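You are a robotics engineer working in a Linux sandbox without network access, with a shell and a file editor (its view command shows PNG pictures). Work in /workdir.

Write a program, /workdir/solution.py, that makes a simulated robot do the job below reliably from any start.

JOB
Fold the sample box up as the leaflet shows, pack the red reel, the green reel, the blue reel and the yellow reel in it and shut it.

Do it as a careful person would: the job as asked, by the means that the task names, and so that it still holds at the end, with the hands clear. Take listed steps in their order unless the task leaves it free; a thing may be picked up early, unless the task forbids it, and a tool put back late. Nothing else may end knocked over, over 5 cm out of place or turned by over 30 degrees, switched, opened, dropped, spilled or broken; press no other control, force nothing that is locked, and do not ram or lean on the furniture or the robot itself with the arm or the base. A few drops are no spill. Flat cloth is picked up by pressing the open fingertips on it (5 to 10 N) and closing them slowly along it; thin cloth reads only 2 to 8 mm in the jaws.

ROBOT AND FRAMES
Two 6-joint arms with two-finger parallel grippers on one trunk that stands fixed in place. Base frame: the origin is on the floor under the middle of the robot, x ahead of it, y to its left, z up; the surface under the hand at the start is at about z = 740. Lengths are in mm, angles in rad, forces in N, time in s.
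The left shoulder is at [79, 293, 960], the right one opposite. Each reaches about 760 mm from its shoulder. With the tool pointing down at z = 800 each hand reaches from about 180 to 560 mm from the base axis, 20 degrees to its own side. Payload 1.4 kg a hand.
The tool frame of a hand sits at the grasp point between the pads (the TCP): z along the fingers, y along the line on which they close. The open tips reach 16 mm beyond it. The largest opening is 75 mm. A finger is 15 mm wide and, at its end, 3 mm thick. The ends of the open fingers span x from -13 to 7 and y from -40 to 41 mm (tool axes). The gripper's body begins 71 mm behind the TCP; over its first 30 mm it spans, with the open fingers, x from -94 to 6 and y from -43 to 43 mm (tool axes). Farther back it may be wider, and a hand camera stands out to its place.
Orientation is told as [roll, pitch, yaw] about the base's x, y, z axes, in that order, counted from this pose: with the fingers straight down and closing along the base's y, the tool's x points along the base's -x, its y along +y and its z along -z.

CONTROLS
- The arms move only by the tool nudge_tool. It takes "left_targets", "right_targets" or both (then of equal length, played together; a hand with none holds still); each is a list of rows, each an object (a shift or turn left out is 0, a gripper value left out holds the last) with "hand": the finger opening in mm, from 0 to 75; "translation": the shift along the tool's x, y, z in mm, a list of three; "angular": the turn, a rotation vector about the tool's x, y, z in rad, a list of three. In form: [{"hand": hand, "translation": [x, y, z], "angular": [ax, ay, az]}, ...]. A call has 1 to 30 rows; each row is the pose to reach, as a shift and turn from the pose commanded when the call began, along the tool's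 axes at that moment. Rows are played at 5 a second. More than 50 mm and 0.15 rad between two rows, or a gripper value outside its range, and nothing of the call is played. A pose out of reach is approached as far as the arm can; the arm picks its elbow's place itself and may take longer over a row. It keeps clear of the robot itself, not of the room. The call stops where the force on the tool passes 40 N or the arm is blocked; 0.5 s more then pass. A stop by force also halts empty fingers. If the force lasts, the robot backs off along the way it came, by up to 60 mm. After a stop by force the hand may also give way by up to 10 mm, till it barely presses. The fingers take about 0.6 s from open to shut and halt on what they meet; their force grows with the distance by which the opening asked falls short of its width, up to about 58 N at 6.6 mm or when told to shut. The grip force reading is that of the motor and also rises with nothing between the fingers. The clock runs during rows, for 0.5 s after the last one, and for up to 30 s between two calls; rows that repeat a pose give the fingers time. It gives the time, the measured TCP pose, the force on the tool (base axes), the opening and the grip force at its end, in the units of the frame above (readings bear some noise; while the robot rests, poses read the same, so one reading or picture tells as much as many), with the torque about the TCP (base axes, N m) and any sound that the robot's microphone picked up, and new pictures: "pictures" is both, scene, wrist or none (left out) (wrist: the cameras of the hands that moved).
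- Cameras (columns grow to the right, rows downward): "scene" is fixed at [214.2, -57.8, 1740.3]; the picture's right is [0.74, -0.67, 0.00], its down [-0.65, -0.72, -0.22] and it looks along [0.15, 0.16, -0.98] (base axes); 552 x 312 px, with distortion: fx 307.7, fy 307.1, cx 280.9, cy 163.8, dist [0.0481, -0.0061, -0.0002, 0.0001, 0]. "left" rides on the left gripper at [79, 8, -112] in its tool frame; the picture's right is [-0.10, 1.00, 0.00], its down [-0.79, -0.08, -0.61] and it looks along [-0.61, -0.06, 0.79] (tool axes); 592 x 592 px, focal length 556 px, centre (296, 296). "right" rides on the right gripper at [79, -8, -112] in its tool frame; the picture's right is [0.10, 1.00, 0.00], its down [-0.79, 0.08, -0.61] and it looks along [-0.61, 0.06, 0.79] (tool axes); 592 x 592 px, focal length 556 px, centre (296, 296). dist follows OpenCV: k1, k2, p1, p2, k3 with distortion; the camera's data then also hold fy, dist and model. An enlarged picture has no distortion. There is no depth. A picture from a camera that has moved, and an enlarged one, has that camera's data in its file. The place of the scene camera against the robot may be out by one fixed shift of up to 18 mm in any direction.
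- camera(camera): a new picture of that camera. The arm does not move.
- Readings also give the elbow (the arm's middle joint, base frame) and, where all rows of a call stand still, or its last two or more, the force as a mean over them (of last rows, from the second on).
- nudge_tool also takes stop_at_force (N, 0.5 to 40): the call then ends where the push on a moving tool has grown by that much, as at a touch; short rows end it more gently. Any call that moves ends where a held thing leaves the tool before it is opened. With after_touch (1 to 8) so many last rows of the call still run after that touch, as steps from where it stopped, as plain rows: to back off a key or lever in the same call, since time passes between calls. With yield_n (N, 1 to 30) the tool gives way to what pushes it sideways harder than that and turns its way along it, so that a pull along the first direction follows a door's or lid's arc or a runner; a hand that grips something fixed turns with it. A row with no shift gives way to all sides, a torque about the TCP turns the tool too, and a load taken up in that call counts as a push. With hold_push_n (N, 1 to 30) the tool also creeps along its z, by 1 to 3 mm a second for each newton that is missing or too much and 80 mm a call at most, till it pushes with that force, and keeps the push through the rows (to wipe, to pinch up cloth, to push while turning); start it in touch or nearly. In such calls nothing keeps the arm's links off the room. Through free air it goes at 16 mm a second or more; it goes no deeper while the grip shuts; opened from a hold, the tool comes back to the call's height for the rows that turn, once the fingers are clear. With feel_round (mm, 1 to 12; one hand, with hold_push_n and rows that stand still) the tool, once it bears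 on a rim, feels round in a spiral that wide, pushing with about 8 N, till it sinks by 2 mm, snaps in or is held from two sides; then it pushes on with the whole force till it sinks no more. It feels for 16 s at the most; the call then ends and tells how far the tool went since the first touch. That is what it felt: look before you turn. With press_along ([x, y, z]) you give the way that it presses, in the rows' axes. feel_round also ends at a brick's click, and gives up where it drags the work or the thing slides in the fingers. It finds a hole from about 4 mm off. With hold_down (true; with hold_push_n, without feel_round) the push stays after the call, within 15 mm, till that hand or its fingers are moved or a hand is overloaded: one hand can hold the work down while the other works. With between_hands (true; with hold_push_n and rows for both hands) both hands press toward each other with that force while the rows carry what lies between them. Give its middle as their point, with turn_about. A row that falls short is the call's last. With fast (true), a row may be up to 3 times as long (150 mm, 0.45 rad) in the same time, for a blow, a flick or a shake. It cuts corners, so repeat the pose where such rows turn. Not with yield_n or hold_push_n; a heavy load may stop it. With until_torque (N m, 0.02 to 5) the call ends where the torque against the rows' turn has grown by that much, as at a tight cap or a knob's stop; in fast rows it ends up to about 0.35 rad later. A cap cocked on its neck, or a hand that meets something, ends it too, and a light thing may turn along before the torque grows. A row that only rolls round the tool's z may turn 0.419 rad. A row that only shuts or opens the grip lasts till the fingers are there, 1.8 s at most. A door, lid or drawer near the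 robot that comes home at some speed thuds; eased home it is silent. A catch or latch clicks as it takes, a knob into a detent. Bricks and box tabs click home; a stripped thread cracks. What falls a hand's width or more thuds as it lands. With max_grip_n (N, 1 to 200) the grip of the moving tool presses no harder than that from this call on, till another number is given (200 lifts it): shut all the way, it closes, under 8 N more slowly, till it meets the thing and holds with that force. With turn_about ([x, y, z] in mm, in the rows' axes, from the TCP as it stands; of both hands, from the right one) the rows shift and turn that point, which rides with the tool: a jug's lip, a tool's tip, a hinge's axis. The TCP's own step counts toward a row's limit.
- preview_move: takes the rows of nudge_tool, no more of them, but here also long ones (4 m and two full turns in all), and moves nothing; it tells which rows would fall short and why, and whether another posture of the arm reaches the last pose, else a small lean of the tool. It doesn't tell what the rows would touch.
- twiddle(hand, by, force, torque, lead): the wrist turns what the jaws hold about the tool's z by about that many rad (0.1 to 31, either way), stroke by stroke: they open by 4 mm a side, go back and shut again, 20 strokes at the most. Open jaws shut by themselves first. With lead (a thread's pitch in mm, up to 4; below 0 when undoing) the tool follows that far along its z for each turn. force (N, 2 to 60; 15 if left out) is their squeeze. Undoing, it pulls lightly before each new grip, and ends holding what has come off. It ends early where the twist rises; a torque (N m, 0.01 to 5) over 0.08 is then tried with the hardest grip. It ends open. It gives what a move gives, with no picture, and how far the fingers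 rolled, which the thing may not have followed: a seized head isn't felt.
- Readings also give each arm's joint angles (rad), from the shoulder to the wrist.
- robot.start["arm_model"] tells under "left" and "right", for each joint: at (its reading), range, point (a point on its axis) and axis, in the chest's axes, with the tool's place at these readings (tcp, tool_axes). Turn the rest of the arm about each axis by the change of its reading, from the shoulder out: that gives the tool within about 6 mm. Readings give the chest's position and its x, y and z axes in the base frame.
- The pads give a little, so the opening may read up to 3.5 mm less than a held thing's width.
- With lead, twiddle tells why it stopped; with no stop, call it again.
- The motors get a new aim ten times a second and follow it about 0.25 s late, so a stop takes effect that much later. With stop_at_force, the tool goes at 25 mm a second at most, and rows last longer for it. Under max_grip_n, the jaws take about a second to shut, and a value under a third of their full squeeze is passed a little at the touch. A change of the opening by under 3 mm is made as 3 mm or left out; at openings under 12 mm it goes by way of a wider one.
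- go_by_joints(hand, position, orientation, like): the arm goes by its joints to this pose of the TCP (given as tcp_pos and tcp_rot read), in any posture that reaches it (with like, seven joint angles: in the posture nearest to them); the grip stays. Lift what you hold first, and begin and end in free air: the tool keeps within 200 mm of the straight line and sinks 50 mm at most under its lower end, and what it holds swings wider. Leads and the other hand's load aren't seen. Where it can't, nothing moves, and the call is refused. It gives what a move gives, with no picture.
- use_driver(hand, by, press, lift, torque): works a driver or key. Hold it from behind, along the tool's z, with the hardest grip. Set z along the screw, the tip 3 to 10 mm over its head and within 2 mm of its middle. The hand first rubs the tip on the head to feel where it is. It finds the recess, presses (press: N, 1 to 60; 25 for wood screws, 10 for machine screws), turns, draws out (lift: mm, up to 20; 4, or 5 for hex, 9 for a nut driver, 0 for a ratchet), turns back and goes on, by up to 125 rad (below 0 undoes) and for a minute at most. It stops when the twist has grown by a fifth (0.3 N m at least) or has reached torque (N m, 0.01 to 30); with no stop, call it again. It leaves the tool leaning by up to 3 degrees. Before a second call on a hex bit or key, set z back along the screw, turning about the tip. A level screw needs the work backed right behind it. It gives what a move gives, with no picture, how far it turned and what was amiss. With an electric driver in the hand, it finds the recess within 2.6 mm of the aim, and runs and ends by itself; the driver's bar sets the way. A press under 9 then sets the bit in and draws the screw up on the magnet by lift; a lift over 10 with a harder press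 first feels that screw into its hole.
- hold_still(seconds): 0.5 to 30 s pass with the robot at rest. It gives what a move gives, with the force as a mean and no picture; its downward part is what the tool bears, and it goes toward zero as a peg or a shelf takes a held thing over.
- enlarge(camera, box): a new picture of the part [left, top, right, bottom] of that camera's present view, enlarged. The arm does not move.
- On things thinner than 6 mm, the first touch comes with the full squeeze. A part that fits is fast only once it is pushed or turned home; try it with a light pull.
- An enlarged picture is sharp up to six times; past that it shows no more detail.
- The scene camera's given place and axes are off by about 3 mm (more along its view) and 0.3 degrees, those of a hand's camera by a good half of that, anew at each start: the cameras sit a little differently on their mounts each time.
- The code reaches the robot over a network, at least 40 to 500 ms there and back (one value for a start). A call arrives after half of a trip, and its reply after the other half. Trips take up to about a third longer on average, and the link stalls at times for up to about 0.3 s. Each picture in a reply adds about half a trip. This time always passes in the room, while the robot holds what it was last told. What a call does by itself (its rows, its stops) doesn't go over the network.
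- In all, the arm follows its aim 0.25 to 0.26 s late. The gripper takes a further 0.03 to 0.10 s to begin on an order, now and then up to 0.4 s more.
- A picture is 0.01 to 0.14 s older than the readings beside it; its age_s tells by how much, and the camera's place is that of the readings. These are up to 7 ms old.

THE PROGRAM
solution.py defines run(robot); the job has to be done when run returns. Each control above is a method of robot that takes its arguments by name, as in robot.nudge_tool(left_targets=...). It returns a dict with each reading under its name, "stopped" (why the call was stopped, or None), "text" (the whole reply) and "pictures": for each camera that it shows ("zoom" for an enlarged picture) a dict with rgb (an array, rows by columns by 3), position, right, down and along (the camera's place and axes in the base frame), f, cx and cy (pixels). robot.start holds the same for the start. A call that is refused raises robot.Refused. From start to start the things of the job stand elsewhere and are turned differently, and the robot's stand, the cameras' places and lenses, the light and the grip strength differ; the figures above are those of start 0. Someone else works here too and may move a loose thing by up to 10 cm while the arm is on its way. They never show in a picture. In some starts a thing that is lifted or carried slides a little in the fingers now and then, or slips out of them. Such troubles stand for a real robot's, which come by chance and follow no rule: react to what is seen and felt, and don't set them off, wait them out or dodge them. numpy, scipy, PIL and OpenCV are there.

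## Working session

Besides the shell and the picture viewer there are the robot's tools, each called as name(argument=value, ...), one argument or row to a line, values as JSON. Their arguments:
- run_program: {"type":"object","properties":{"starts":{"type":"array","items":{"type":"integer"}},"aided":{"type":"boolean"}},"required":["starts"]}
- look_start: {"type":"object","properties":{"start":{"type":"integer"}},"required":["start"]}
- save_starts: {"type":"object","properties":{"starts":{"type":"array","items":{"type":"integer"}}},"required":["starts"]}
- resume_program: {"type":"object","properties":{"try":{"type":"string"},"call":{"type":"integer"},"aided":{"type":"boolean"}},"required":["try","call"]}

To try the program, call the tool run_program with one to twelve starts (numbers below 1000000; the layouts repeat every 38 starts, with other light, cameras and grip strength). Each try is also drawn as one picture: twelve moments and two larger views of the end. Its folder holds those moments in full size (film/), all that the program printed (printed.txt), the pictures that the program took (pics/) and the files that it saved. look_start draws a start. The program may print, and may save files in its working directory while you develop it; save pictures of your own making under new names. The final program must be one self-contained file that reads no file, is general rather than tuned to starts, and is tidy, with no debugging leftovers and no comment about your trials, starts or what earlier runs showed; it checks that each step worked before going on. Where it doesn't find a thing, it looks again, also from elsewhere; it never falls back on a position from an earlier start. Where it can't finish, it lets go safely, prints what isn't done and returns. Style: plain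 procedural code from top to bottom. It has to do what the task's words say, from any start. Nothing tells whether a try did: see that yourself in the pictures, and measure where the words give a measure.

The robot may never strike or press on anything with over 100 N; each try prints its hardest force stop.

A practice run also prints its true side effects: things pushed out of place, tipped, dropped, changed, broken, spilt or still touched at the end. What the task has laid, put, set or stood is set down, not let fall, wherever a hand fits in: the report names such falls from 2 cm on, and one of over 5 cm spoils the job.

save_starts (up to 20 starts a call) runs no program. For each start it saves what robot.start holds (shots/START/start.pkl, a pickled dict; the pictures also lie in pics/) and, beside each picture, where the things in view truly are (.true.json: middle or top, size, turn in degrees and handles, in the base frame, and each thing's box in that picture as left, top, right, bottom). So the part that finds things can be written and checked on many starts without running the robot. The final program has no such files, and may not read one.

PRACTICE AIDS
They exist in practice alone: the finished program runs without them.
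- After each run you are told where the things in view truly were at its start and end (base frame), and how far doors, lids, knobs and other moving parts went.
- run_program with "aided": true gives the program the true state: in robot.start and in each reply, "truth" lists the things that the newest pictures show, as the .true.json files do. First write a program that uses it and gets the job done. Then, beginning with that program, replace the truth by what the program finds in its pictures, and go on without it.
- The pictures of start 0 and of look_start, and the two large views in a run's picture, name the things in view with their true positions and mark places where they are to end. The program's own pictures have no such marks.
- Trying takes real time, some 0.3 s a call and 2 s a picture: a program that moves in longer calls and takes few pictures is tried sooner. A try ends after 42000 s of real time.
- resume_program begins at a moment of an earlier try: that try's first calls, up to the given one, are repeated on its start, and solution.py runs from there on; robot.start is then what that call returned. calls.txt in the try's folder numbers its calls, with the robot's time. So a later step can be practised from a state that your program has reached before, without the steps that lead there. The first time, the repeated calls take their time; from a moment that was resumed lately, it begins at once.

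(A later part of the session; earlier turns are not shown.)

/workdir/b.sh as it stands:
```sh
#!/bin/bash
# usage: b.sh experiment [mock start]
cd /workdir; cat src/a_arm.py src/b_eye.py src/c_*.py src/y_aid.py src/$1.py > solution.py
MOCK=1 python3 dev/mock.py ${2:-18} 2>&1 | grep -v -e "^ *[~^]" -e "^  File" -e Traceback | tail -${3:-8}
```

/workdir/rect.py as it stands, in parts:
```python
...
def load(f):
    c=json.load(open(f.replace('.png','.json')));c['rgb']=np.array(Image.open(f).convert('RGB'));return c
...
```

```bash
cd /workdir; cat src/c_steps.py; cat src/c_z_front.py; cat src/y_aid.py
```

```text
# ---------------------------------------------------------------- steps

TIP = (4, 0, 16)


def flat_panels():
    def flat(name):
        return name is None or abs(now.folds.get(name, 0)) < 3 and flat(PANELS[name][0])
    return [name for name in PANELS if flat(name)]


def drag_blank(goal):
    """Slides the flat blank to a place under two pressing fingertips."""
    hand = 'left' if now.box[1] + goal[1] > 0 else 'right'

    def at(z, push=0):
        return way(in_box(20, 0, z), with_box(facing(0, .25)), TIP, -UP * push, 75)

    move(**{hand: travel(hand, at(25))})
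    move(step=8, **{hand: [at(2), at(2, 7)]})
    state('press', hand)
    now.box = np.array(goal)
    move(step=10, **{hand: at(2, 7)})
    state('dragged', hand)
    move(**{hand: [at(2), at(60)]})
    return hand


def flap(name, hand, hinge, inward, length, heading, lean):
    inward = np.array([*inward, 0.0])
    axes = facing(heading, lean)
    return SimpleNamespace(name=name, hand=hand, hinge=np.array([*hinge, CARD]), inward=inward, length=length,
                           axes=axes, sense=np.sign(axes[:, 1] @ inward))


def astride(f, finger, across, z, roll, gap, push=0, jaw=None, rows=None):
    """The open hand astride a crease, with its inner (1) or outer (-1) fingertip or their middle (0)
    so far inside the crease and over the card, rolled inwards."""
    return way(in_box(*(f.hinge + f.inward * across + UP * z)), with_box(turn(np.cross(UP, f.inward), roll) @ f.axes),
               (4, finger * f.sense * (gap / 2 + 1.5), 16), -UP * push, gap if jaw is None else jaw, rows)


def break_crease(f, upto=50, push=27):
    """One fingertip holds the blank down while the other takes the flap by its edge and lifts it."""
    hand, out = f.hand, -f.length - 5
    move(options=dict(max_grip_n=12), **{hand: astride(f, -1, out, 10, -.05, 74)})
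    move(step=6, **{hand: [astride(f, -1, out, -CARD - .5, -.05, 74), astride(f, -1, out, -CARD, -.05, 74, 3),
                           astride(f, 0, out + 38.5, -1.4, -.026, 74, 14)]})
    now.arms[hand].goal['jaw'] = 0
    move(**{hand: astride(f, 0, out + 40.5, -1.4, -.026, 74, push, 0, 4)})
    inside = opening(hand) + 1.5 - f.length
    ways = []
    for angle in np.radians(np.arange(0, upto + 1, 2.5)):
        y, z = inside + f.length * np.cos(angle), f.length * np.sin(angle) - 1.4
        roll = np.arctan2(z, y) + .01
        ways.append(astride(f, 1, inside, 0, roll, np.hypot(y, z) - 1.5, push, 0, 1))
    move(**{hand: ways})
    state('rolled', hand)
    gap = now.arms[hand].goal['jaw'] = opening(hand)
    move(**{hand: [astride(f, 1, inside, 0, roll, gap, rows=3), astride(f, 1, inside, 8, roll, 75), astride(f, 0, -10, 60, 0, 74)]})


def hold_down(hand, u, v, push=14, jaw=40, lean=.5):
    """Presses the blank on the table with two open fingertips, leaning away from the other hand."""
    axes = with_box(facing(-1.4 * SIDE[hand], lean))
    move(**{hand: travel(hand, way(in_box(u, v, 60), axes, TIP, jaw=jaw))})
    move(step=12, **{hand: [way(in_box(u, v, 2), axes, TIP), way(in_box(u, v, 2), axes, TIP, -UP * push)]})


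def lift_off(hand, height=70):
    w = now.arms[hand].goal
    move(**{hand: [way(w['at'], w['axes'], w['tip']), way(w['at'] + UP * height, w['axes'], w['tip'])]})


def work(hand, ways, holder, most=16, every=3):
    """Takes a hand through waypoints with whatever push they need, while the holder takes that push up."""
    held = now.arms[holder].goal
    for i, w in enumerate(ways):
        push = needed_push(hand, most)
        level = push * [1, 1, 0] * .7
        move(**{hand: dict(w, push=push), holder: dict(held, push=held['push'] * UP - level, twist=-np.cross(w['at'] - held['at'], level) * UP)})
        if (len(ways) - 1 - i) % every == 0: state('w %s %s' % ((turn(UP, -now.box[2]) @ (w['at'] - in_box(0, 0, 0))).round(), push.round(1)), hand)


def ease_off(hand, ways, holder):
    """Takes a hand back through waypoints while its push dies away."""
    push, held = now.arms[hand].goal['push'], now.arms[holder].goal
    move(**{hand: [dict(w, push=push * max(0, 1 - 2 * i / len(ways))) for i, w in enumerate(ways, 1)],
            holder: dict(held, push=held['push'] * UP, twist=np.zeros(3), rows=len(ways) // 2)})


def sweep(f, upto, holder, gap=32):
    """The outer finger's pad takes the raised flap by its edge and carries it over, then its tip presses it down."""
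    hand, start = f.hand, now.folds[f.name]

    def pad(across, z, roll):
        axes = with_box(turn(np.cross(UP, f.inward), roll) @ f.axes)
        return way(in_box(*(f.hinge + f.inward * across + UP * (z - CARD / 2))), axes, (4, -f.sense * gap / 2, 16), jaw=gap)

    def on_arc(degrees):
        a, roll = np.radians(degrees), np.interp(degrees, [70, 135], [-.15, -.48])
        out, normal = np.array([-np.cos(a), np.sin(a)]), np.array([np.sin(a), np.cos(a)])
        depth = np.interp(degrees, [50, 85], [min(f.length * np.sin(np.radians(start)) - 4, 12), 11])
        along = out if a > np.pi / 2 + roll else np.array([np.sin(roll), np.cos(roll)])
        return pad(*(out * f.length - normal * CARD / 2 - along * depth), roll)

    first = on_arc(start)
    outside = dict(first, at=first['at'] - with_box(f.inward) * 9)
    move(step=12, **{hand: [raised(outside, 40), outside, first, dict(first, push=with_box(f.inward) * 1.5)]})
    work(hand, [on_arc(a) for a in np.r_[np.linspace(start + 4, upto, int((upto - start) / 6)), upto, upto]], holder, 8, every=80)
    ease_off(hand, [on_arc(a) for a in np.arange(upto, 55, -8)] + [pad(-f.length * .6, f.length + 25, -.15)], holder)


def truth_folds(name, guess):
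    state('now'); now.folds = {**now.folds, name: guess, **true_folds()} if not MOCK else dict(now.folds, **{name: guess})


def raise_flap(f, hold, upto, **k):
    hand = f.hand
    move(settle=2, **{hand: travel(hand, astride(f, 0, -10, 75, 0, 74), 840)})
    relocate(hand, flat_panels())
    if now.folds.get(f.name, 0) < 10:
        break_crease(f); truth_folds(f.name, 23)
        relocate(hand, flat_panels())
    other = HAND_ON[-SIDE[hand]]
    move(**{hand: astride(f, 0, -35, 70, -.15, 74)})
    hold_down(other, *hold)
    sweep(f, upto, other, **k); lift_off(other); truth_folds(f.name, upto * .59 - 7)


def on_panel(name, folds, at, fingers, spine, tip=(0, 0, 16), push=(0, 0, 0), jaw=None):
    """A waypoint told in the flat blank's axes and carried along by a folded panel.

    The fingers point along `fingers`, and their straight backs look as nearly as they can along `spine`.
    """
    R, shift = panel_pose(name, {**now.folds, **folds})
    z = np.array(fingers) / np.linalg.norm(fingers)
    y = np.cross(z, spine) / np.linalg.norm(np.cross(z, spine))
    return way(in_box(*(R @ at + shift)), with_box(R @ np.column_stack([np.cross(y, z), y, z])), tip, with_box(R @ push), jaw)


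def raised(w, height, **changes):
    return dict(w, at=w['at'] + UP * height, **changes)


def grip(hand, w, force):
    """Shuts the fingers at a waypoint and tells the opening that is left."""
    now.arms[hand].goal['jaw'] = 0
    move(settle=2, options=dict(max_grip_n=force), **{hand: dict(w, jaw=0, rows=5)})
    return opening(hand)


def fold_ear(hand, end, first, upto, lean, spine=1, radius=41):
    """Pinches an ear and turns it about its crease; end is -1 in front and 1 behind."""
    s, name = SIDE[hand], f"{hand} {'front' if end < 0 else 'back'} ear"

    def at(angle, jaw, h=26):
        return on_panel(name, {name: angle}, (end * (68.2 + radius), s * (81.5 + h), 0), (end * np.sin(lean), -s * np.cos(lean), 0), -end * X * spine, jaw=jaw)

    first = max(first, now.folds.get(name, 0))
    while upto > 45 and not in_reach(hand, at(upto, 0)):
        upto -= 2
    note(name, upto)
    move(**{hand: travel(hand, at(first, 36, 75))})
    move(step=15, **{hand: at(first, 36)})
    grip(hand, at(first, 0), 16)
    move(**{hand: [at(a, 0) for a in np.linspace(first, upto, int((upto - first) / 6))]})
    rest = max(first, upto * .53)
    move(**{hand: [at(a, 0) for a in np.linspace(upto, rest + 15, 6)] + [at(rest + 5, 30), at(rest, 30, 80)]})
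    truth_folds(name, rest)


def squeeze_ear(hand, end, upto=172, radius=38, h=26):
    """One finger backs the side wall while the other sweeps the ear round and presses it flat."""
    s, name = SIDE[hand], f"{hand} {'front' if end < 0 else 'back'} ear"
    edge, farthest = (7, 30) if end > 0 else (-19, 20)

    def at(angle, force=0, h=h, clear=0):
        a = np.radians(angle)
        inner = np.sin(a) * min(radius, farthest / max(np.cos(a), .1)) - np.interp(angle, [50, 90, 120], [10, 0, -1.5])
        gap = max(inner + 2 + clear, 15 if angle < 90 else 0)
        beyond = min(radius * np.cos(a), farthest) + 1.5 * np.sin(a)
        return on_panel(hand + ' side', {}, (end * (68.2 + beyond), s * (81.5 + h), inner + np.interp(angle, [90, 130], [0, 4])), (0, -s, 0), -X,
                        (edge, -s * gap / 2, 16), force * np.array([-end * np.sin(a) ** .5, 0, max(0, np.cos(a))]), gap)

    start = now.folds[name] - 18
    move(**{hand: travel(hand, at(start, 0, 75, 10))})
    move(step=15, **{hand: [at(start, 0, h, 10)] + [at(a, 1.3, h, np.interp(a, [110, 135], [10, 0])) for a in np.linspace(start, min(upto, 165), 20)]})
    if upto > 165:
        grip(hand, at(175), 12)
    state('squeezed', hand)
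    rest = .59 * upto - 7
    move(**{hand: [at(a) for a in np.linspace(upto - 4, rest - 16, 24)] + [at(rest - 19, 0, 80, 6)]})
    truth_folds(name, rest)


def fold_ears(hand, front=172):
    other = HAND_ON[-SIDE[hand]]
    hold_down(other, -5, 52 * SIDE[other], 12)
    fold_ear(hand, -1, 0, 66, 0, -1, 46); squeeze_ear(hand, -1, front)
    fold_ear(hand, 1, 0, 60, 0); squeeze_ear(hand, 1)
    lift_off(other); park(*HANDS)


def swung(w, pitch, shift=0, height=0, push=(0, 0, 0), twist=0):
    """A waypoint carried along with the box, which is tipped nose down about its front crease, shifted and raised."""
    R, centre = turn(with_box(Y), -np.radians(pitch)), in_box(-71.6, 0, 0)
    return way(centre + R @ (w['at'] - centre) + with_box([shift, 0, height]), R @ w['axes'], w['tip'], with_box(push), w['jaw'],
               twist=with_box(-Y) * twist)


def side_grasp(hand, angle, h=12, jaw=0, u=-48, lean=-.25):
    s, name = SIDE[hand], hand + ' side'
    return on_panel(name, {name: angle}, (u, s * (81.5 + h), 0), (np.sin(lean), -s * np.cos(lean), 0), -X, jaw=jaw)


def break_front(hand, place, upto=68):
    """Takes the box by a side wall and tips it on to its nose, so that the table bends the front wall up."""
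    angle = now.folds[hand + ' side']
    move(**{hand: travel(hand, side_grasp(hand, angle, 75, 30))})
    move(step=15, **{hand: side_grasp(hand, angle, jaw=30)})
    grip(hand, side_grasp(hand, angle), 200); state('grip', hand)
    held = side_grasp(hand, 84)
    nearest = max(place, now.table_edge + 175)

    def tipped(degrees, load=1):
        shift = max(nearest, np.interp(degrees, [5, 30, 56], [345, 395, 445])) - now.box[0]
        down = np.interp(degrees, [0, 15, 30], [6, 6, 4]) * load
        return swung(held, degrees, shift, 0, (load * (15 < degrees < 56) * 1.5, 0, -down), np.interp(degrees, [0, 10, 25], [100, 500, 300]) * load)

    move(step=10, **{hand: [held, tipped(0, 0)]})
    move(**{hand: [tipped(a) for a in np.linspace(0, upto, 24)]}); state('tip', hand)
    move(**{hand: [tipped(a, np.interp(a, [upto / 2, upto], [0, .8])) for a in np.linspace(upto, 0, 18)]})
    now.box = np.array([place, *now.box[1:]])
    move(step=10, **{hand: [side_grasp(hand, 84), side_grasp(hand, 76), side_grasp(hand, 74, jaw=30), side_grasp(hand, 74, 75, 30, lean=0)]})
    truth_folds('front', upto / 2 - 3)


def hold_side(hand, u=20, upright=92, push=16, lean=0):
    """Pinches a side wall, sets it upright and presses the box on the table by it."""
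    angle = now.folds[hand + ' side']
    move(**{hand: travel(hand, side_grasp(hand, angle, 75, 30, u, lean))})
    move(step=15, **{hand: side_grasp(hand, angle, 14, 30, u, lean)})
    grip(hand, side_grasp(hand, angle, 14, 0, u, lean), 200)
    w = side_grasp(hand, upright, 14, 0, u, lean)
    move(step=10, **{hand: [dict(w, push=-UP * 5), dict(w, push=-UP * push)]})


def let_side_go(hand, u=20):
    move(**{hand: [side_grasp(hand, 90, 14, 0, u, 0), side_grasp(hand, 88, 14, 30, u, 0), side_grasp(hand, 88, 75, 30, u, 0)]})


def course(keys, step):
    """Rows of numbers a step apart along the line through the key rows, measured by their first two columns."""
    keys = np.array(keys, float)
    length = np.r_[0, np.linalg.norm(np.diff(keys[:, :2], axis=0), axis=1).cumsum()]
    return np.column_stack([np.interp(np.linspace(0, length[-1], int(length[-1] / step) + 2), length, column) for column in keys.T])


def at_front(hand, finger, u, z, roll=0, jaw=0):
    """The far (1) or near (-1) fingertip of a hand that works on the front wall from its side."""
    s, lean = SIDE[hand], np.interp(u, [-150, -80], [.3, .68])
    return way(in_box(u, s * 46, z), with_box(turn(Y, roll) @ facing(-s * np.pi / 2, lean)), (4, finger * s * jaw / 2, 16), jaw=jaw)


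def roll_front(hand):
    """The near finger's pad stands the front wall up and wipes the inner wall over, and its tip pulls that home."""
    other, rest = HAND_ON[-SIDE[hand]], now.folds['front']

    def behind(angle, back=0, up=0):
        depth, roll, a = np.interp(angle, [45, 90], [13, 24]), np.interp(angle, [50, 90], [-.15, .1]), np.radians(angle)
        return at_front(hand, -1, -69 - 102 * np.cos(a) - depth * np.tan(roll) - back, 1.4 + 102 * np.sin(a) - depth + up, roll, 40)

    def through(keys):
        return [at_front(hand, -1, *row) for row in course(keys, 3.5)]

    move(step=12, options=dict(max_grip_n=200), **{hand: travel(hand, behind(rest, 12, 50)) + [behind(rest, 12), behind(rest)]})
    work(hand, [behind(angle) for angle in np.linspace(rest + 3, 90, 12)], other, 6, every=20)
    work(hand, through([(-68, 80, .1, 40), (-58, 79, .1, 40), (-49, 73, .1, 40), (-43, 63, .1, 40), (-41, 53, .1, 40), (-42, 43, .1, 25),
                        (-46, 35, .1, 15), (-52, 30, .2, 15), (-59, 28, .35, 15), (-62, 28, .42, 15)]), other, every=4)
    save('half7')
    lock_front(hand)


def lock_front(hand):
    other = HAND_ON[-SIDE[hand]]
    held = now.arms[other].goal
    for F in 8, 11, 14, 17, 20:
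        w = at_front(hand, -1, -61, 26, .42, 15); push = with_box([-F, 0, -.7 * F + 3]); level = push * [1, 1, 0] * .9
        move(**{hand: dict(w, push=push, rows=3), other: dict(held, push=-UP * 18 - level, twist=-np.cross(w['at'] - held['at'], level) * UP, rows=3)}); state('F %d' % F, hand)
    ease_off(hand, [at_front(hand, -1, -61 + i, 20, .42, 15) for i in range(12)] + [at_front(hand, -1, -45, 90, 0, 15)], other)

# ================================================================ development aids
import pickle, os, time
np.set_printoptions(precision=2, suppress=True, linewidth=190)
NAMES = {'inner wall': 'inner', 'wall top': 'top', 'front wall': 'front', 'back wall': 'back', 'left lid wing': 'left wing', 'right lid wing': 'right wing'}
_call = call
now.count = 0; now.truth = []; now.shots = []
MOCK = bool(os.environ.get('MOCK'))
def call(control, **a):
    r = _call(control, **a); now.count += 1
    if r.get('truth'): now.truth = r['truth']
    if r.get('stopped') or 'out of reach' in r['text']: print('   TEXT', [l for l in r['text'].split('\n') if not l.startswith(('left_', 'right_', 'chest'))])
    return r
def note(*a):
    if not MOCK: print('  .', *a)
def true_box():
    if MOCK and now.box is not None: return now.box
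    for t in now.truth:
        if t['name'] == 'sample box': return np.array([t['centre'][0], t['centre'][1], np.radians((t['yaw'] + 180) % 180 - 90)])
    return now.box
def true_folds():
    out = {}
    for t in now.truth:
        if 'now' in t and t['name'].startswith('sample box '):
            n = t['name'][11:]; out['tuck' if 'tuck' in n else NAMES.get(n, n)] = t['now']
    return out
def scene(): call('camera', camera='scene')
def zoom(u=0, v=0, size=200):
    c = call('camera', camera='scene')['pictures']['scene']; d = (in_box(u, v, 20) - c['position']) @ np.column_stack([c['right'], c['down'], c['along']])
    x, y = c['f'] * d[:2] / d[2] + [c['cx'], c['cy']]; k = size * c['f'] / d[2]
    return call('enlarge', camera='scene', box=[int(max(0, x - k * 1.3)), int(max(0, y - k * .75)), int(x + k * 1.3), int(y + k * .75)])['pictures']['zoom']
def state(tag, *hands, look=True):
    if MOCK: return
    if look: scene()
    s = f'{tag} #{now.count}'
    for h in hands:
        w = now.arms[h].goal; p, R = tool_pose(h)
        s += f" {h[0]} e{(turn(UP, now.box[2]).T @ (p + R @ w['tip'] - w['at'])).round().astype(int).tolist()} F{np.round(now.reply[h + '_force']).astype(int).tolist()} o{opening(h)} g{now.reply[h + '_grasp_force']:.0f}".replace(', ', ',')
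    b = [t for t in now.truth if t['name'] == 'sample box']
    if b: s += f" | {b[0]['centre'][0]:.0f},{b[0]['centre'][1]:.0f},{b[0]['centre'][2]:.0f} y{b[0]['yaw'] + 90:.0f} t{b[0]['tilt']}"
    seen = vars(now).setdefault('shown', {}); new = {n: a for n, a in true_folds().items() if abs(a - seen.get(n, 0)) > 1.5}; seen.update(new)
    s += ' ' + ' '.join((''.join(w[0] for w in n.split()) if ' ' in n else n) + f'={a:.0f}' for n, a in sorted(new.items()))
    print(s, now.sounds); now.sounds = ''
def save(name):
    if MOCK: return
    print('CHECKPOINT', name, 'call', now.count)
    pickle.dump({k: v for k, v in vars(now).items() if k not in ('robot', 'shots')}, open(f'/workdir/ck/{name}.pkl', 'wb'))
def restore(robot, name):
    vars(now).update(pickle.load(open(f'/workdir/ck/{name}.pkl', 'rb'))); now.robot = robot
    for a in now.arms.values(): a.goal.setdefault('twist', np.zeros(3))
    if MOCK: robot.adopt(now)
    elif abs(robot.start['t'] - now.reply['t']) > .8: print('RESUME MISMATCH', robot.start['t'], now.reply['t'])
if MOCK:
    match_outline = lambda *a: True
    fit_errors = lambda *a: []
    relocate = lambda *a, **k: None

_aims = aims
now.room = 9
def aims(hand, rows):
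    out = _aims(hand, rows); w = min(out, key=lambda r: r.room)
    if MOCK and w.room < .04: print('   room', hand, now.count, round(w.room, 3), w.goal['at'].round(), w.aim)
    return out

def room(hand, w):
    arm = now.arms[hand]; p = w['at'] - w['axes'] @ w['tip']; q = posture(hand, p, w['axes']); q, miss = inverse(arm, p, w['axes'], q)
    r = np.minimum(q - arm.limits[:, 0], arm.limits[:, 1] - q)
    return f'{r.min():5.2f}j{r.argmin()}' if miss < 1 else '  far  '
if MOCK:
    needed_push = lambda hand, most, gain=.7: np.zeros(3)
    if os.environ.get('NOPUSH'): STIFFNESS = STIFFNESS * 1000
```

```bash
cd /workdir; for f in src/e*.py; do echo "## $f"; cat $f; done; cat gap.sh; cat mont.py; ls runs | tail -12; ls ck; ls runs/068_start7 | head; grep -h -i -e sound -e click -e thud runs/*/printed.txt | head
```

```text
## src/e1.py
def run(robot):
    set_up(robot); park(*HANDS); scene(); now.box = true_box() + [5, -4, .01]
    m = calibrate()
    save('cal7')
    u = float(np.clip(350 - now.box[0], 10, 45))
    for hand in HANDS:
        s = SIDE[hand]
        raise_flap(flap(hand + ' side', hand, (u, 81.5 * s), (0, -s), 46.6, 0, .2), (u - 10, -48 * s), 143, last=9)
        park(hand)
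    park(*HANDS); zoom(); save('sides7')
## src/e2.py
def run(robot):
    restore(robot, 'cal7'); now.table_edge = 120
    for hand in HANDS:
        s = SIDE[hand]; u = np.clip(350 - now.box[0], 10, 45)
        raise_flap(flap(hand + ' side', hand, (u, 81.5 * s), (0, -s), 46.6, 0, .2), (u - 10, -48 * s), 138)
        park(*HANDS)
    save('sides7')
    for hand in HANDS:
        fold_ears(hand, 172 if hand == 'left' else 128)
    save('ears7')
    break_front('left', 378); state('put'); now.box = true_box()
    hold_side('left'); state('held', 'left'); now.box = true_box(); save('held7')
    roll_front('right'); state('off')
    let_side_go('left'); state('free'); park(*HANDS); zoom()
    save('rolled7')
## src/e3.py
def run(robot):
    restore(robot, 'sides7')
    for hand in 'right', 'left':
        other = HAND_ON[-SIDE[hand]]
        hold_down(other, -5, 52 * SIDE[other], 12)
        fold_ear(hand, -1, 0, 66, 0, -1, 46); squeeze_ear(hand, -1)
        fold_ear(hand, 1, 0, 60, 0); squeeze_ear(hand, 1)
        lift_off(other); park(*HANDS)
    zoom(); save('ears7')
    now.table_edge = 306 - 205
    held = break_front('left'); zoom()
    save('front7')
## src/e4.py
import re
def run(robot):
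    set_up(robot); park(*HANDS)
    rng = np.random.default_rng(1); out = []; t0 = time.time()
    while len(out) < (3 if MOCK else 1400) and time.time() - t0 < 1500:
        P = {}
        for h in HANDS:
            s = SIDE[h]
            R = turn(X, -s * rng.uniform(-.15, .35)) @ turn(Y, rng.uniform(-.3, .3)) @ facing(-s * rng.choice([0, 0, 1.57, 1.57, rng.uniform(-.6, 2.1)]), rng.uniform(-.1, .6))
            P[h] = np.array([rng.uniform(290, 440), s * rng.uniform(10, 80), rng.uniform(765, 850)]), R, float(rng.choice([0, 0, 40, 75]))
        if any(room(h, way(p + Y * SIDE[h] * d, R))[:4].strip() in ('far',) or float(room(h, way(p + Y * SIDE[h] * d, R))[:5]) < .03 for h, (p, R, j) in P.items() for d in (0, 150) if 'far' not in room(h, way(p + Y * SIDE[h] * d, R))): continue
        mover = rng.choice(HANDS); a = {}
        for h, (p, R, jaw) in P.items():
            p0, R0 = now.arms[h].sent
            pts = [p + Y * SIDE[h] * 230, p - Y * SIDE[h] * 120] if h == mover else [p, p]
            a[h + '_targets'] = [dict(translation=(R0.T @ (q - p0)).tolist(), angular=vector(R0.T @ R).tolist(), hand=jaw) for q in pts]
        try: out.append((P, str(mover), robot.preview_move(**a)['text']))
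        except robot.Refused as e: print(e); break
    if not MOCK: pickle.dump((out, now.arms), open('/workdir/ck/pairs.pkl', 'wb'))
    print(len(out), time.time() - t0, out[0][-1][:400])
## src/e5.py
def run(robot):
    restore(robot, 'held7')
    roll_front('right'); state('off')
    let_side_go('left'); state('free'); park(*HANDS); zoom()
    save('rolled7')
## src/e6.py
def run(robot):
    restore(robot, 'ears7'); s=-1
    for x in 316, 345:
      for y in -40,0,40:
        now.box=np.array([x,y,0.])
        for lean in .45,.7:
            print(x,y,lean,[room('right',on_panel('inner', {'front': 90, 'top': over * .7, 'inner': over * .3}, (-137, s * 32, 0), (np.cos(lean), -s * np.sin(lean), 0), s * Y)) for over in (40,50,60,70)],
                  [room('left',nose_up(side_grasp('left',88,lean=l),15)) for l in (-.1,-.2,-.3)])
## src/e7.py
def run(robot):
    restore(robot, 'sides7'); now.count = 0
    now.box = np.array(eval(os.environ['B'])); now.folds = {'left side': 87, 'right side': 87}
    for hand in HANDS: fold_ears(hand)
#!/bin/bash
# least arm gaps, commanded and actual, and other flags
cd /workdir; for n in "" 1; do NOPUSH=$n GAP=${3:-25} ./b.sh $1 ${2:-7} 400 > /tmp/gap.txt; echo "nopush=$n: $(grep ARMS /tmp/gap.txt | awk '{printf "%s:%s ",$2,$3}')"; [ -z "$n" ] && grep -v ARMS /tmp/gap.txt | tail -${4:-8}; done
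import sys
from PIL import Image, ImageDraw
# usage: mont.py out cols scale files...
out=sys.argv[1];cols=int(sys.argv[2]);sc=float(sys.argv[3]);fs=sys.argv[4:]
ims=[Image.open(f).convert('RGB') for f in fs]
w=max(i.size[0] for i in ims);h=max(i.size[1] for i in ims)
rows=(len(ims)+cols-1)//cols
W=Image.new('RGB',(w*cols,h*rows))
for k,(i,f) in enumerate(zip(ims,fs)):
    d=ImageDraw.Draw(i);d.rectangle([0,0,110,12],fill=(0,0,0));d.text((2,0),f.split('/')[-1],fill=(255,255,0))
    W.paste(i,((k%cols)*w,(k//cols)*h))
W=W.resize((int(W.size[0]*sc),int(W.size[1]*sc)),Image.LANCZOS);W.save(out)
057_start7
058_start7
059_start7
060_start7
061_start7
062_start7
063_start7
064_start7
065_start7
066_start7
067_start7
068_start7
b_left_side.pkl
cal314.pkl
cal7.pkl
ears.pkl
ears7.pkl
front7.pkl
half7.pkl
hand.npy
held7.pkl
over7.pkl
pairs.pkl
pairsD.pkl
probe.pkl
rolled7.pkl
sides.pkl
sides7.pkl
up7.pkl
calls.txt
film
film.png
pics
printed.txt
solution.py
```

```bash
cd /workdir; cat dev/mock.py | head -150; cat shots/7/pics/*scene*.true.json 2>/dev/null | head -120 || ls shots/7
```

```text
import sys,pickle,json,runpy,numpy as np,os
sys.path.insert(0,'/workdir/dev')
exec(open('/workdir/dev/kin.py').read())
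from links import *
HAND=np.load('/workdir/ck/hand.npy')
def near(B,k):
    (a,ra),(b,rb)=B;d=np.linalg.norm(a[k][:,None]-b[k],axis=2)-ra[:,None]-rb;i,j=np.unravel_index(d.argmin(),d.shape);H=np.r_[HAND,HAND[HAND[:,1]==1]]
    return [(int(H[n,0]),*H[n,2:5].round().astype(int).tolist()) for n in(i,j)],a[k][i].round().tolist()
class Refused(Exception):pass
class Mock:
    Refused=Refused
    def __init__(s,n):
        s.start=pickle.load(open(f'/workdir/shots/{n}/start.pkl','rb'));s.r=dict(s.start);s.m={h:make_model(s.start,h) for h in('left','right')}
        s.truth=json.load(open(f'/workdir/shots/{n}/pics/000_scene.true.json'))['things'];s.start['truth']=s.truth;s.n=0
        s.pose={h:(np.array(s.r[h+'_tcp_pos']),rpy(s.r[h+'_tcp_rot'])) for h in s.m}
        s.q={h:ik(s.m[h],*s.pose[h],np.array(s.r[h+'_joint angles'])[JOINTS])[0] for h in s.m}
    def out(s,pics=()):
        s.n+=1;r=dict(s.r,truth=s.truth,stopped=None,text='',pictures={k:s.start['pictures'].get(k,s.start['pictures']['scene']) for k in pics})
        for h in s.m:
            q=np.zeros(7);q[JOINTS]=s.q[h];r[h+'_joint angles']=q.tolist();r[h+'_tcp_pos']=s.pose[h][0].tolist();r[h+'_tcp_rot']=to_rpy(s.pose[h][1]).tolist()
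        s.r=r;return r
    def nudge_tool(s,**a):
        hs=[h for h in s.m if h+'_targets' in a];T={h:[(s.q[h],*s.pose[h],s.r[h+'_opening'])] if h not in hs else [] for h in s.m}
        for h in hs:
            rows=a[h+'_targets'];assert 1<=len(rows)<=30;p0,R=s.pose[h];last=s.pose[h];bad=set();gap=99;where=[]
            for w in rows:
                p=p0+R@w.get('translation',[0,0,0]);Rn=R@Rot.from_rotvec(w.get('angular',[0,0,0])).as_matrix()
                assert np.linalg.norm(p-last[0])<=50 and np.linalg.norm(rotvec(last[1].T@Rn))<=.15,'long row';last=p,Rn
                s.q[h],e,mg=ik(s.m[h],p,Rn,s.q[h])
                if e>1 or mg.min()<0:bad.add(f'limit j{mg.argmin()}' if mg.min()<0 else 'reach')
                o=w.get('hand',s.r[h+'_opening']);assert 0<=w.get('hand',0)<=75;o=69 if o==0 and s.r[h+'_opening']>=66 and p[2]<765 else max(o,2.5);s.r[h+'_opening']=o
                T[h].append((s.q[h],p,Rn,o));c=o/2+3.5;V=np.array([[7,c,16],[-8,c,16],[7,c+23,-60],[-80,c+23,-60],[-94,max(c+23,43),-75],[7,max(c+23,43),-100],[86,45,-108],[100,20,-125],[7,20,-100]])
                V=np.r_[V,V*[1,-1,1]]@Rn.T+p;t=np.linspace(0,1,12)[:,None,None];n=len(V)//2
                P=np.concatenate([(V[[i,i+n]]*t+V[[j,j+n]]*(1-t)).reshape(-1,3) for i,j in[(0,2),(1,3),(3,4),(2,5),(6,7),(6,8)]])
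                z=P[(P[:,2]>775)&(P[:,2]<856),0]
                if len(z) and z.min()<166:gap,where=min((gap,where),(z.min()-164,p.round().tolist()));bad.add('platform')
            if bad:print('   MOCK',s.n,h,bad,round(gap),where or p.round())
            s.pose[h]=last
        B=[]
        for h,t in T.items():
            t=t*(len(rows)//len(t));fs=[link_frames(s.m[h]['pt'],s.m[h]['ax'],s.m[h]['at'],*r[:3]) for r in t]
            B.append(balls(HAND,(np.array([[f[0] for f in g] for g in fs]),np.array([[f[1] for f in g] for g in fs])),np.array([r[3] for r in t]),h))
        g=gaps(*B)
        if g.min()<float(os.environ.get('GAP',10)):print('   ARMS',s.n,round(g.min()),[T[h][min(g.argmin(),len(T[h])-1)][1].round().tolist() for h in T],near(B,g.argmin()))
        k=a.get('pictures');return s.out({'wrist':hs,'both':hs+['scene'],'scene':['scene']}.get(k,()))
    def go_by_joints(s,hand,position,orientation,like=None):
        s.pose[hand]=np.array(position),rpy(orientation);s.q[hand]=ik(s.m[hand],*s.pose[hand],s.q[hand],200)[0];return s.out()
    def adopt(s,now):
        s.r=dict(now.reply);s.truth=now.truth
        for h,a in now.arms.items():
            s.pose[h]=a.sent;s.q[h]=a.aim.copy();s.m[h]=dict(at=a.zero,lim=a.limits,pt=a.points,ax=a.axes,p=a.tcp,R=a.tool)
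    def camera(s,camera):return s.out([camera])
    def enlarge(s,camera,box):return s.out(['zoom'])
    def hold_still(s,seconds):return s.out()
    def preview_move(s,**a):return s.out()
os.makedirs('/tmp/mock',exist_ok=True);os.chdir('/tmp/mock')
g=runpy.run_path('/workdir/solution.py');G=g['run'].__globals__
for k in():
    if k in G:G[k]=lambda *a,**k:None
m=Mock(int(sys.argv[1]));g['run'](m);print('mock ok',m.n,'calls')
{"time_s": 0.0, "things": [{"name": "sample box", "centre": [306.0, -21.0, 741.0], "size": [163.0, 143.0, 3.0], "yaw": -90.0, "tilt": 0, "foot_top_z": [740.0, 743.0], "box": [224, 150, 288, 211]}, {"name": "reel", "centre": [336.0, 304.0, 754.0], "size": [54.0, 54.0, 20.0], "yaw": 93.0, "tilt": 0, "foot_top_z": [744.0, 764.0], "box": [187, 103, 204, 119]}, {"name": "sample box inside", "top": [307.0, -21.0, 743.0], "size": [136.0, 106.0], "yaw": -90.0}, {"name": "reel", "centre": [246.0, 299.0, 754.0], "size": [54.0, 54.0, 20.0], "yaw": 93.0, "tilt": 0, "foot_top_z": [744.0, 764.0], "box": [168, 121, 186, 138]}, {"name": "reel", "centre": [303.0, -382.0, 754.0], "size": [54.0, 54.0, 20.0], "yaw": -19.0, "tilt": 0, "foot_top_z": [744.0, 764.0], "box": [329, 247, 346, 264]}, {"name": "reel", "centre": [332.0, -297.0, 754.0], "size": [54.0, 54.0, 20.0], "yaw": -19.0, "tilt": 0, "foot_top_z": [744.0, 764.0], "box": [315, 221, 332, 239]}, {"name": "sample box left side", "centre": [305.0, 85.0, 741.0], "moves": "turns", "axis": [1.0, 0.01, 0.0], "pivot": [305.0, 61.0, 741.0], "now": -0.0, "shut_open": [90.0, 0.0], "box": [215, 141, 252, 178]}, {"name": "sample box right back ear", "centre": [401.0, -126.0, 741.0], "handles": [[422.0, -121.0, 741.0]], "moves": "turns", "axis": [0.01, -1.0, 0.0], "pivot": [374.0, -127.0, 741.0], "now": 0.0, "shut_open": [90.0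, 0.0]}, {"name": "sample box right side", "centre": [306.0, -126.0, 741.0], "moves": "turns", "axis": [-1.0, -0.01, 0.0], "pivot": [306.0, -102.0, 741.0], "now": -0.0, "shut_open": [90.0, 0.0], "box": [260, 181, 291, 215]}, {"name": "sample box left back ear", "centre": [400.0, 85.0, 741.0], "handles": [[421.0, 76.0, 741.0]], "moves": "turns", "axis": [0.01, -1.0, 0.0], "pivot": [373.0, 86.0, 741.0], "now": 0.0, "shut_open": [90.0, 0.0], "box": [243, 132, 263, 149]}, {"name": "sample box left front ear", "centre": [207.0, 84.0, 741.0], "handles": [[185.0, 74.0, 741.0]], "moves": "turns", "axis": [-0.01, 1.0, 0.0], "pivot": [237.0, 85.0, 741.0], "now": -0.0, "shut_open": [90.0, 0.0], "box": [205, 170, 224, 190]}, {"name": "sample box back wall", "centre": [401.0, -20.0, 741.0], "moves": "turns", "axis": [0.01, -1.0, 0.0], "pivot": [377.0, -20.0, 741.0], "now": -0.0, "shut_open": [90.0, 0.0], "box": [253, 140, 296, 180]}, {"name": "sample box right lid wing", "centre": [495.0, -115.0, 741.0], "handles": [[507.0, -129.0, 741.0]], "moves": "turns", "axis": [-1.0, -0.01, 0.0], "pivot": [492.0, -97.0, 741.0], "now": 0.0, "shut_open": [90.0, 0.0]}, {"name": "sample box right front ear", "centre": [209.0, -127.0, 741.0], "handles": [[186.0, -123.0, 741.0]], "moves": "turns", "axis": [-0.01, 1.0, 0.0], "pivot": [238.0, -127.0, 741.0], "now": -0.0, "shut_open": [90.0, 0.0], "box": [248, 211, 265, 231]}, {"name": "sample box front wall", "centre": [210.0, -21.0, 741.0], "moves": "turns", "axis": [-0.01, 1.0, 0.0], "pivot": [234.0, -21.0, 741.0], "now": -0.0, "shut_open": [90.0, 0.0], "box": [213, 179, 259, 222]}, {"name": "second sample tray", "centre": [318.0, -340.0, 746.0], "size": [160.0, 200.0, 12.0], "yaw": -19.0, "tilt": 0, "foot_top_z": [740.0, 752.0], "box": [303, 204, 368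, 284]}]}
```

```bash
cd /workdir; cat runs/068_start7/printed.txt | cut -c1-260; ls runs/068_start7/pics | tail -5; ls runs/068_start7/film; ls pics | head -50
```

```text
w [-71. -46.  79.] [ 1.4 -0.3 -0.5] #207 r e[0,1,2] F[-5,0,1] o40.3 g1 | 381,-18,741 y0 t0 front=84 inner=6 
w [-58. -46.  79.] [ 1.6 -0.  -1.6] #212 r e[-4,1,1] F[-4,0,2] o40.3 g1 | 381,-18,741 y1 t0 front=91 top=8 
w [-47. -46.  70.] [ 3.4  0.8 -4.6] #217 r e[3,0,0] F[-7,-1,6] o40.3 g2 | 381,-18,741 y1 t0 inner=13 rs=67 top=36 
w [-42. -46.  57.] [ 2.5  1.  -4.8] #222 r e[4,1,3] F[-6,-2,7] o40.3 g1 | 381,-18,741 y1 t0 rs=74 top=57 
w [-42. -46.  44.] [ 0.9  1.8 -7.1] #227 r e[9,2,2] F[2,-3,10] o26.6 g1 | 381,-18,741 y1 t0 inner=33 rs=90 top=70 
w [-49. -46.  32.] [-2.1 -0.1 -4.4] #232 r e[11,3,-1] F[0,1,4] o14.4 g0 | 381,-19,741 y0 t0 inner=58 rs=87 top=73 
w [-62. -46.  28.] [-5.7 -2.3 -0.9] #237 r e[11,1,-4] F[3,2,0] o14.1 g0 | 381,-19,741 y0 t0 front=88 inner=82 top=77 
CHECKPOINT half7 call 237
F 8 #239 r e[6,1,-4] F[6,1,3] o14.1 g0 | 381,-19,741 y0 t0 inner=94 
F 11 #241 r e[6,1,-4] F[10,1,4] o13.7 g0 | 381,-19,741 y0 t0  
F 14 #243 r e[6,1,-4] F[14,1,5] o13.7 g0 | 381,-19,741 y0 t0  
F 17 #245 r e[7,2,-3] F[17,2,8] o13.7 g0 | 381,-19,741 y0 t0  
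   TEXT ['t: 508.5', "left joints allow a turn about the tool's z of: [1.222, -1.396]", "right joints allow a turn about the tool's z of: [3.316, -0.873]", 'stops so far: 1', 'stopped in row 4 (left hand): the arm was blocked; the commanded pose is now the mea
Traceback (most recent call last):
  File "solution.py", line 888, in run
    roll_front('right'); state('off')
    ~~~~~~~~~~^^^^^^^^^
  File "solution.py", line 805, in roll_front
    lock_front(hand)
    ~~~~~~~~~~^^^^^^
  File "solution.py", line 813, in lock_front
    move(**{hand: dict(w, push=push, rows=3), other: dict(held, push=-UP * 18 - level, twist=-np.cross(w['at'] - held['at'], level) * UP, rows=3)}); state('F %d' % F, hand)
    ~~~~^^^^^^^^^^^^^^^^^^^^^^^^^^^^^^^^^^^^^^^^^^^^^^^^^^^^^^^^^^^^^^^^^^^^^^^^^^^^^^^^^^^^^^^^^^^^^^^^^^^^^^^^^^^^^^^^^^^^^^^^^^^^^^^^^^^^^^^^^^^
  File "solution.py", line 212, in move
    play({hand: path[first:first + 30] for hand, path in fine.items()}, options or {})
    ~~~~^^^^^^^^^^^^^^^^^^^^^^^^^^^^^^^^^^^^^^^^^^^^^^^^^^^^^^^^^^^^^^^^^^^^^^^^^^^^^^
  File "solution.py", line 229, in play
    raise Trouble(f"a move was cut short: {reply['stopped'] or 'out of reach'}")
<run_path>.Trouble: a move was cut short: stopped in row 4 (left hand): the arm was blocked; the commanded pose is now the measured one
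280_scene.png
282_scene.json
282_scene.png
284_scene.json
284_scene.png
00_450s.png
01_450s.png
02_472s.png
03_481s.png
04_486s.png
05_490s.png
06_495s.png
07_499s.png
08_501s.png
09_505s.png
10_506s.png
11_509s.png
a.png
b.png
leaf.png
```

```bash
cd /workdir; for r in 060 061 062 063 064 065 066; do echo "== $r"; grep -E "inner=|top=|front=" runs/${r}_start7/printed.txt | tail -7 | cut -c1-170; done; python3 - <<'E'
import pickle
n=pickle.load(open('/workdir/ck/half7.pkl','rb'))
for t in n['truth']:
    if 'sample box' in t['name']: print(t)
print(n['reply']['text'])
E
```

```text
== 060
w [-34.  43.] [-0.1 -0.5  0.6] #222 r e[1,-1,1] F[-4,-1,1] o0.0 g42 | 382,-19,741 y0 t0 ls=92 lbe=95 rs=72 lfe=95 front=31 rbe=95 
w [-38.  34.] [ 0.1 -0.1  0.7] #226 r e[-3,-1,-1] F[-1,0,2] o0.0 g42 | 382,-19,741 y0 t0 ls=92 lbe=95 rs=72 front=31 lfe=95 rbe=95 
w [-45.  26.] [ 0.2 -0.2  0.7] #230 r e[1,1,1] F[-3,-2,1] o0.0 g42 | 382,-19,741 y0 t0 ls=92 lbe=95 rs=72 front=31 lfe=95 rbe=95 
w [-54.  21.] [ 0.1 -0.3  0.1] #234 r e[1,0,0] F[-1,0,1] o0.0 g42 | 382,-19,741 y0 t0 ls=92 lbe=95 front=31 rs=72 lfe=95 rbe=95 
home #237 r e[-1,0,0] F[4,1,-4] o0.0 g43 | 382,-19,741 y0 t0 ls=92 front=31 lbe=95 rs=72 lfe=95 rbe=95 
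off #239 | 382,-19,741 y0 t0 ls=92 lbe=95 rfe=85 lfe=95 rs=72 front=31 rbe=95 
free #241 | 382,-19,742 y0 t0 ls=74 rfe=85 lbe=95 lfe=95 rs=72 front=31 rbe=95 
== 061
w [-43.  49.] [0.1 0.1 0.2] #219 r e[0,1,1] F[2,1,-1] o61.2 g0 | 382,-19,741 y0 t0 ls=92 lbe=95 front=31 lfe=95 rs=72 rbe=95 
w [-45.  39.] [-0.  -0.   0.6] #223 r e[1,0,0] F[-3,-1,1] o52.1 g0 | 382,-19,741 y0 t0 ls=92 lbe=95 front=31 lfe=95 rs=72 rbe=95 
w [-50.  30.] [-0.2 -0.1  0.5] #227 r e[0,0,-1] F[-3,-1,1] o33.1 g0 | 382,-19,741 y0 t0 ls=92 front=31 lbe=95 lfe=95 rs=72 rbe=95 
w [-57.  24.] [-0.1 -0.2  1. ] #231 r e[2,3,1] F[1,0,1] o17.1 g0 | 382,-19,741 y0 t0 ls=92 front=31 lbe=95 rs=72 lfe=95 rbe=95 
home #234 r e[1,0,-1] F[0,0,-1] o2.3 g57 | 381,-19,742 y0 t0 ls=92 front=31 lbe=95 lfe=95 rs=72 rbe=95 
off #236 | 382,-19,741 y0 t0 ls=92 lbe=95 lfe=95 front=31 rs=72 rbe=95 
free #238 | 381,-19,742 y0 t0 ls=74 lbe=95 lfe=95 front=31 rs=72 rbe=95 
== 062
w [-140.   60.] [ 0.4 -0.   0.2] #183 r e[0,1,2] F[1,2,-2] o39.9 g0 | 382,-19,741 y0 t0 ls=92 lbe=95 rfe=94 front=44 rs=72 rbe=95 
w [-120.   73.] [ 1.5 -0.3 -0.8] #187 r e[-3,0,-1] F[-4,-2,0] o40.3 g0 | 382,-19,741 y0 t0 ls=92 inner=4 lbe=95 lfe=95 front=55 rs=72 rbe=95 
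w [-100.   80.] [ 1.8 -0.4 -1.1] #191 r e[1,1,0] F[-6,0,0] o39.9 g0 | 382,-19,741 y0 t0 ls=92 inner=6 lbe=95 lfe=95 front=69 rs=72 rbe=95 
w [-80.  79.] [ 1.2 -0.5 -1.1] #195 r e[2,0,0] F[-5,0,1] o39.9 g0 | 382,-19,741 y0 t0 ls=92 inner=6 lbe=95 front=84 rs=72 rbe=95 
w [-70.  80.] [ 1.2 -0.4 -0.7] #199 r e[0,-1,-1] F[-6,0,0] o39.9 g0 | 382,-19,741 y0 t0 ls=92 inner=6 lbe=95 top=7 front=89 rs=72 rbe=95 
w [-60.  80.] [ 1.7 -0.6  0.4] #203 r e[-3,-2,-2] F[-7,0,0] o40.3 g1 | 382,-19,741 y0 t0 ls=92 inner=8 lbe=95 top=10 rs=72 front=91 rbe=95 
w [-52.  76.] [2.5 0.  0.4] #207 r e[-5,-1,3] F[-8,-2,1] o40.3 g2 | 382,-19,741 y0 t0 ls=92 inner=11 lbe=95 top=13 rs=72 front=91 rbe=95 
== 063
w [-42.  37.] [-2.3 -2.3 -5.8] #220 r e[16,7,9] F[4,1,10] o17.9 g0 | 382,-20,741 y0 t0 ls=92 rfe=121 inner=30 rs=92 lbe=95 top=72 front=90 lfe=95 rbe=95 
w [-48.  29.] [ -5.   -1.  -13.5] #224 r e[19,8,15] F[3,-1,21] o14.4 g0 | 382,-20,741 y0 t0 ls=92 rfe=120 inner=31 rs=92 lbe=95 top=72 front=89 lfe=95 rbe=95 
w [-55.  23.] [ -4.5   2.5 -15.1] #228 r e[26,8,21] F[4,-6,25] o14.8 g0 | 382,-20,741 y0 t0 ls=92 rfe=118 rs=92 inner=39 lbe=95 top=67 front=89 lfe=95 rbe=95 
w [-65.  20.] [ -5.3   4.5 -14.4] #232 r e[33,8,22] F[4,-8,23] o14.8 g1 | 382,-20,741 y0 t0 ls=92 rfe=115 rs=92 inner=50 lbe=95 top=59 front=90 lfe=95 rbe=95 
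home #233 r e[33,8,22] F[4,-8,23] o14.8 g1 | 382,-20,741 y0 t0 ls=92 rfe=115 rs=92 inner=51 lbe=95 top=59 front=90 lfe=95 rbe=95 
off #235 | 383,-21,741 y1 t0 ls=92 lbe=95 inner=25 rfe=90 lfe=95 rs=73 front=52 rbe=95 
free #237 | 384,-21,742 y1 t0 ls=74 inner=25 rfe=90 lbe=95 top=41 rs=73 front=52 lfe=95 rbe=95 
== 064
== 065
w [-40. -46.  56.] [ 2.7  0.7 -4.7] #223 r e[3,0,3] F[-4,-1,6] o40.3 g2 | 381,-19,741 y1 t0 rs=77 top=60 
w [-39. -46.  46.] [ 2.2  1.8 -7.2] #227 r e[5,2,2] F[0,-3,11] o29.6 g1 | 381,-19,741 y1 t0 inner=27 rs=87 top=68 
w [-42. -46.  37.] [ 0.8  0.9 -6.1] #231 r e[14,2,-2] F[2,0,5] o17.9 g0 | 381,-19,741 y1 t0 inner=48 top=71 
w [-48. -46.  29.] [-3.  -0.7 -2.1] #235 r e[11,1,2] F[1,0,3] o14.8 g0 | 381,-19,741 y1 t0 front=89 inner=58 top=73 
w [-55. -46.  23.] [-5.1 -1.4 -0.4] #239 r e[8,1,-2] F[2,3,0] o14.4 g0 | 381,-19,741 y0 t0 inner=80 top=78 
w [-65. -46.  20.] [-7.1 -1.8  0.9] #243 r e[10,2,-1] F[4,3,-1] o14.4 g0 | 381,-19,741 y0 t0 top=74 
off #246 | 381,-19,741 y0 t0 inner=53 rs=76 top=44 
== 066
w [-65. -46.  20.] [-6.7 -2.2  2. ] #243 r e[11,0,-1] F[4,2,-1] o14.4 g0 | 381,-19,741 y0 t0 inner=98 top=74 
w [-68. -46.  20.] [-8.6 -2.1  2.4] #247 r e[11,2,-2] F[13,3,-4] o14.1 g0 | 379,-17,741 y-1 t0 inner=102 top=72 
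w [-68. -46.  20.] [-9.5 -2.3  2.9] #249 r e[10,3,-1] F[12,2,-4] o14.1 g0 | 379,-17,742 y-1 t0 inner=104 
w [-68. -46.  20.] [-10.3  -2.6   3.3] #251 r e[7,2,-2] F[12,4,-4] o14.1 g0 | 378,-17,742 y-2 t0 inner=108 top=70 
w [-68. -46.  20.] [-10.8  -3.1   4. ] #253 r e[6,2,-2] F[13,4,-5] o14.1 g0 | 378,-17,742 y-2 t0 inner=110 
w [-68. -46.  20.] [-12.   -4.5   5.7] #259 r e[5,3,-1] F[14,5,-6] o13.7 g0 | 377,-17,742 y-2 t0 top=68 
off #262 | 389,-14,741 y2 t0 front=52 inner=64 rfe=79 rs=79 top=42 
{'name': 'sample box', 'centre': [381.0, -19.0, 741.0], 'size': [163.0, 143.0, 3.0], 'yaw': -90.0, 'tilt': 0, 'foot_top_z': [740.0, 743.0]}
{'name': 'sample box left side', 'centre': [381.0, 62.0, 766.0], 'moves': 'turns', 'axis': [1.0, 0.01, 0.0], 'pivot': [381.0, 63.0, 741.0], 'now': 91.7, 'shut_open': [90.0, 0.0]}
{'name': 'sample box right side', 'centre': [381.0, -101.0, 766.0], 'moves': 'turns', 'axis': [-1.0, -0.01, 0.0], 'pivot': [381.0, -100.0, 742.0], 'now': 88.1, 'shut_open': [90.0, 0.0]}
{'name': 'sample box inner wall', 'centre': [323.0, -19.0, 769.0], 'handles': [[329.0, -19.0, 755.0]], 'moves': 'turns', 'axis': [-0.01, 1.0, 0.0], 'pivot': [314.0, -19.0, 791.0], 'now': 82.2, 'shut_open': [90.0, 0.0]}
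{'name': 'sample box left back ear', 'centre': [446.0, 36.0, 765.0], 'handles': [[445.0, 15.0, 754.0]], 'moves': 'turns', 'axis': [0.0, 0.03, -1.0], 'pivot': [449.0, 62.0, 766.0], 'now': 95.3, 'shut_open': [90.0, 0.0]}
{'name': 'sample box wall top', 'centre': [311.0, -19.0, 790.0], 'moves': 'turns', 'axis': [-0.01, 1.0, 0.0], 'pivot': [308.0, -19.0, 789.0], 'now': 77.2, 'shut_open': [90.0, 0.0]}
{'name': 'sample box front wall', 'centre': [309.0, -19.0, 766.0], 'moves': 'turns', 'axis': [-0.01, 1.0, 0.0], 'pivot': [309.0, -19.0, 742.0], 'now': 88.1, 'shut_open': [90.0, 0.0]}
{'name': 'sample box back wall', 'centre': [477.0, -18.0, 741.0], 'moves': 'turns', 'axis': [0.01, -1.0, 0.0], 'pivot': [453.0, -18.0, 741.0], 'now': 0.0, 'shut_open': [90.0, 0.0]}
{'name': 'sample box left lid wing', 'centre': [570.0, 77.0, 742.0], 'handles': [[581.0, 91.0, 742.0]], 'moves': 'turns', 'axis': [1.0, 0.01, 0.0], 'pivot': [567.0, 59.0, 741.0], 'now': 0.0, 'shut_open': [90.0, 0.0]}
{'name': 'sample box lid', 'centre': [567.0, -18.0, 742.0], 'moves': 'turns', 'axis': [0.01, -1.0, 0.0], 'pivot': [501.0, -18.0, 742.0], 'now': -0.0, 'shut_open': [90.0, 0.0]}
{'name': 'sample box right lid wing', 'centre': [571.0, -113.0, 742.0], 'handles': [[582.0, -127.0, 742.0]], 'moves': 'turns', 'axis': [-1.0, -0.01, 0.0], 'pivot': [568.0, -95.0, 742.0], 'now': 0.0, 'shut_open': [90.0, 0.0]}
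{'name': 'sample box lid flap', 'centre': [653.0, -17.0, 742.0], 'handles': [[666.0, -17.0, 742.0]], 'moves': 'turns', 'axis': [0.01, -1.0, 0.0], 'pivot': [634.0, -17.0, 742.0], 'now': 0.0, 'shut_open': [90.0, 0.0]}
t: 499.3
left_tcp_pos: [397.7, 63.2, 775.4]
left_tcp_rot: [0.075, 0.01, -0.005]
left_force: [-7.2, 0.7, 18.1]
left_ft_torque: [-0.25, -0.05, -0.28]
left_opening: 2.3
left_grasp_force: 57.3
left_joint angles: [0.578, 0.927, 0.0, 1.307, 0.958, 1.628, 0.572]
left_elbow: [254.1, 174.0, 1118.0]
right_tcp_pos: [338.4, -66.7, 781.0]
right_tcp_rot: [0.48, -0.647, 1.314]
right_force: [3.4, 2.2, -0.2]
right_ft_torque: [-0.06, -0.23, -0.11]
right_opening: 14.1
right_grasp_force: 0.1
right_joint angles: [0.445, 0.682, 0.0, 1.847, 0.625, 0.785, -1.038]
right_elbow: [228.1, -220.0, 1165.0]
left joints allow a turn about the tool's z of: [2.793, -1.396]
right joints allow a turn about the tool's z of: [3.142, -1.047]
chest position: [-0.2, -0.0, 959.9]
chest axes: [[1.0, 0.0, 0.0002], [0.0, 1.0, 0.0], [-0.0002, 0.0, 1.0]]
```

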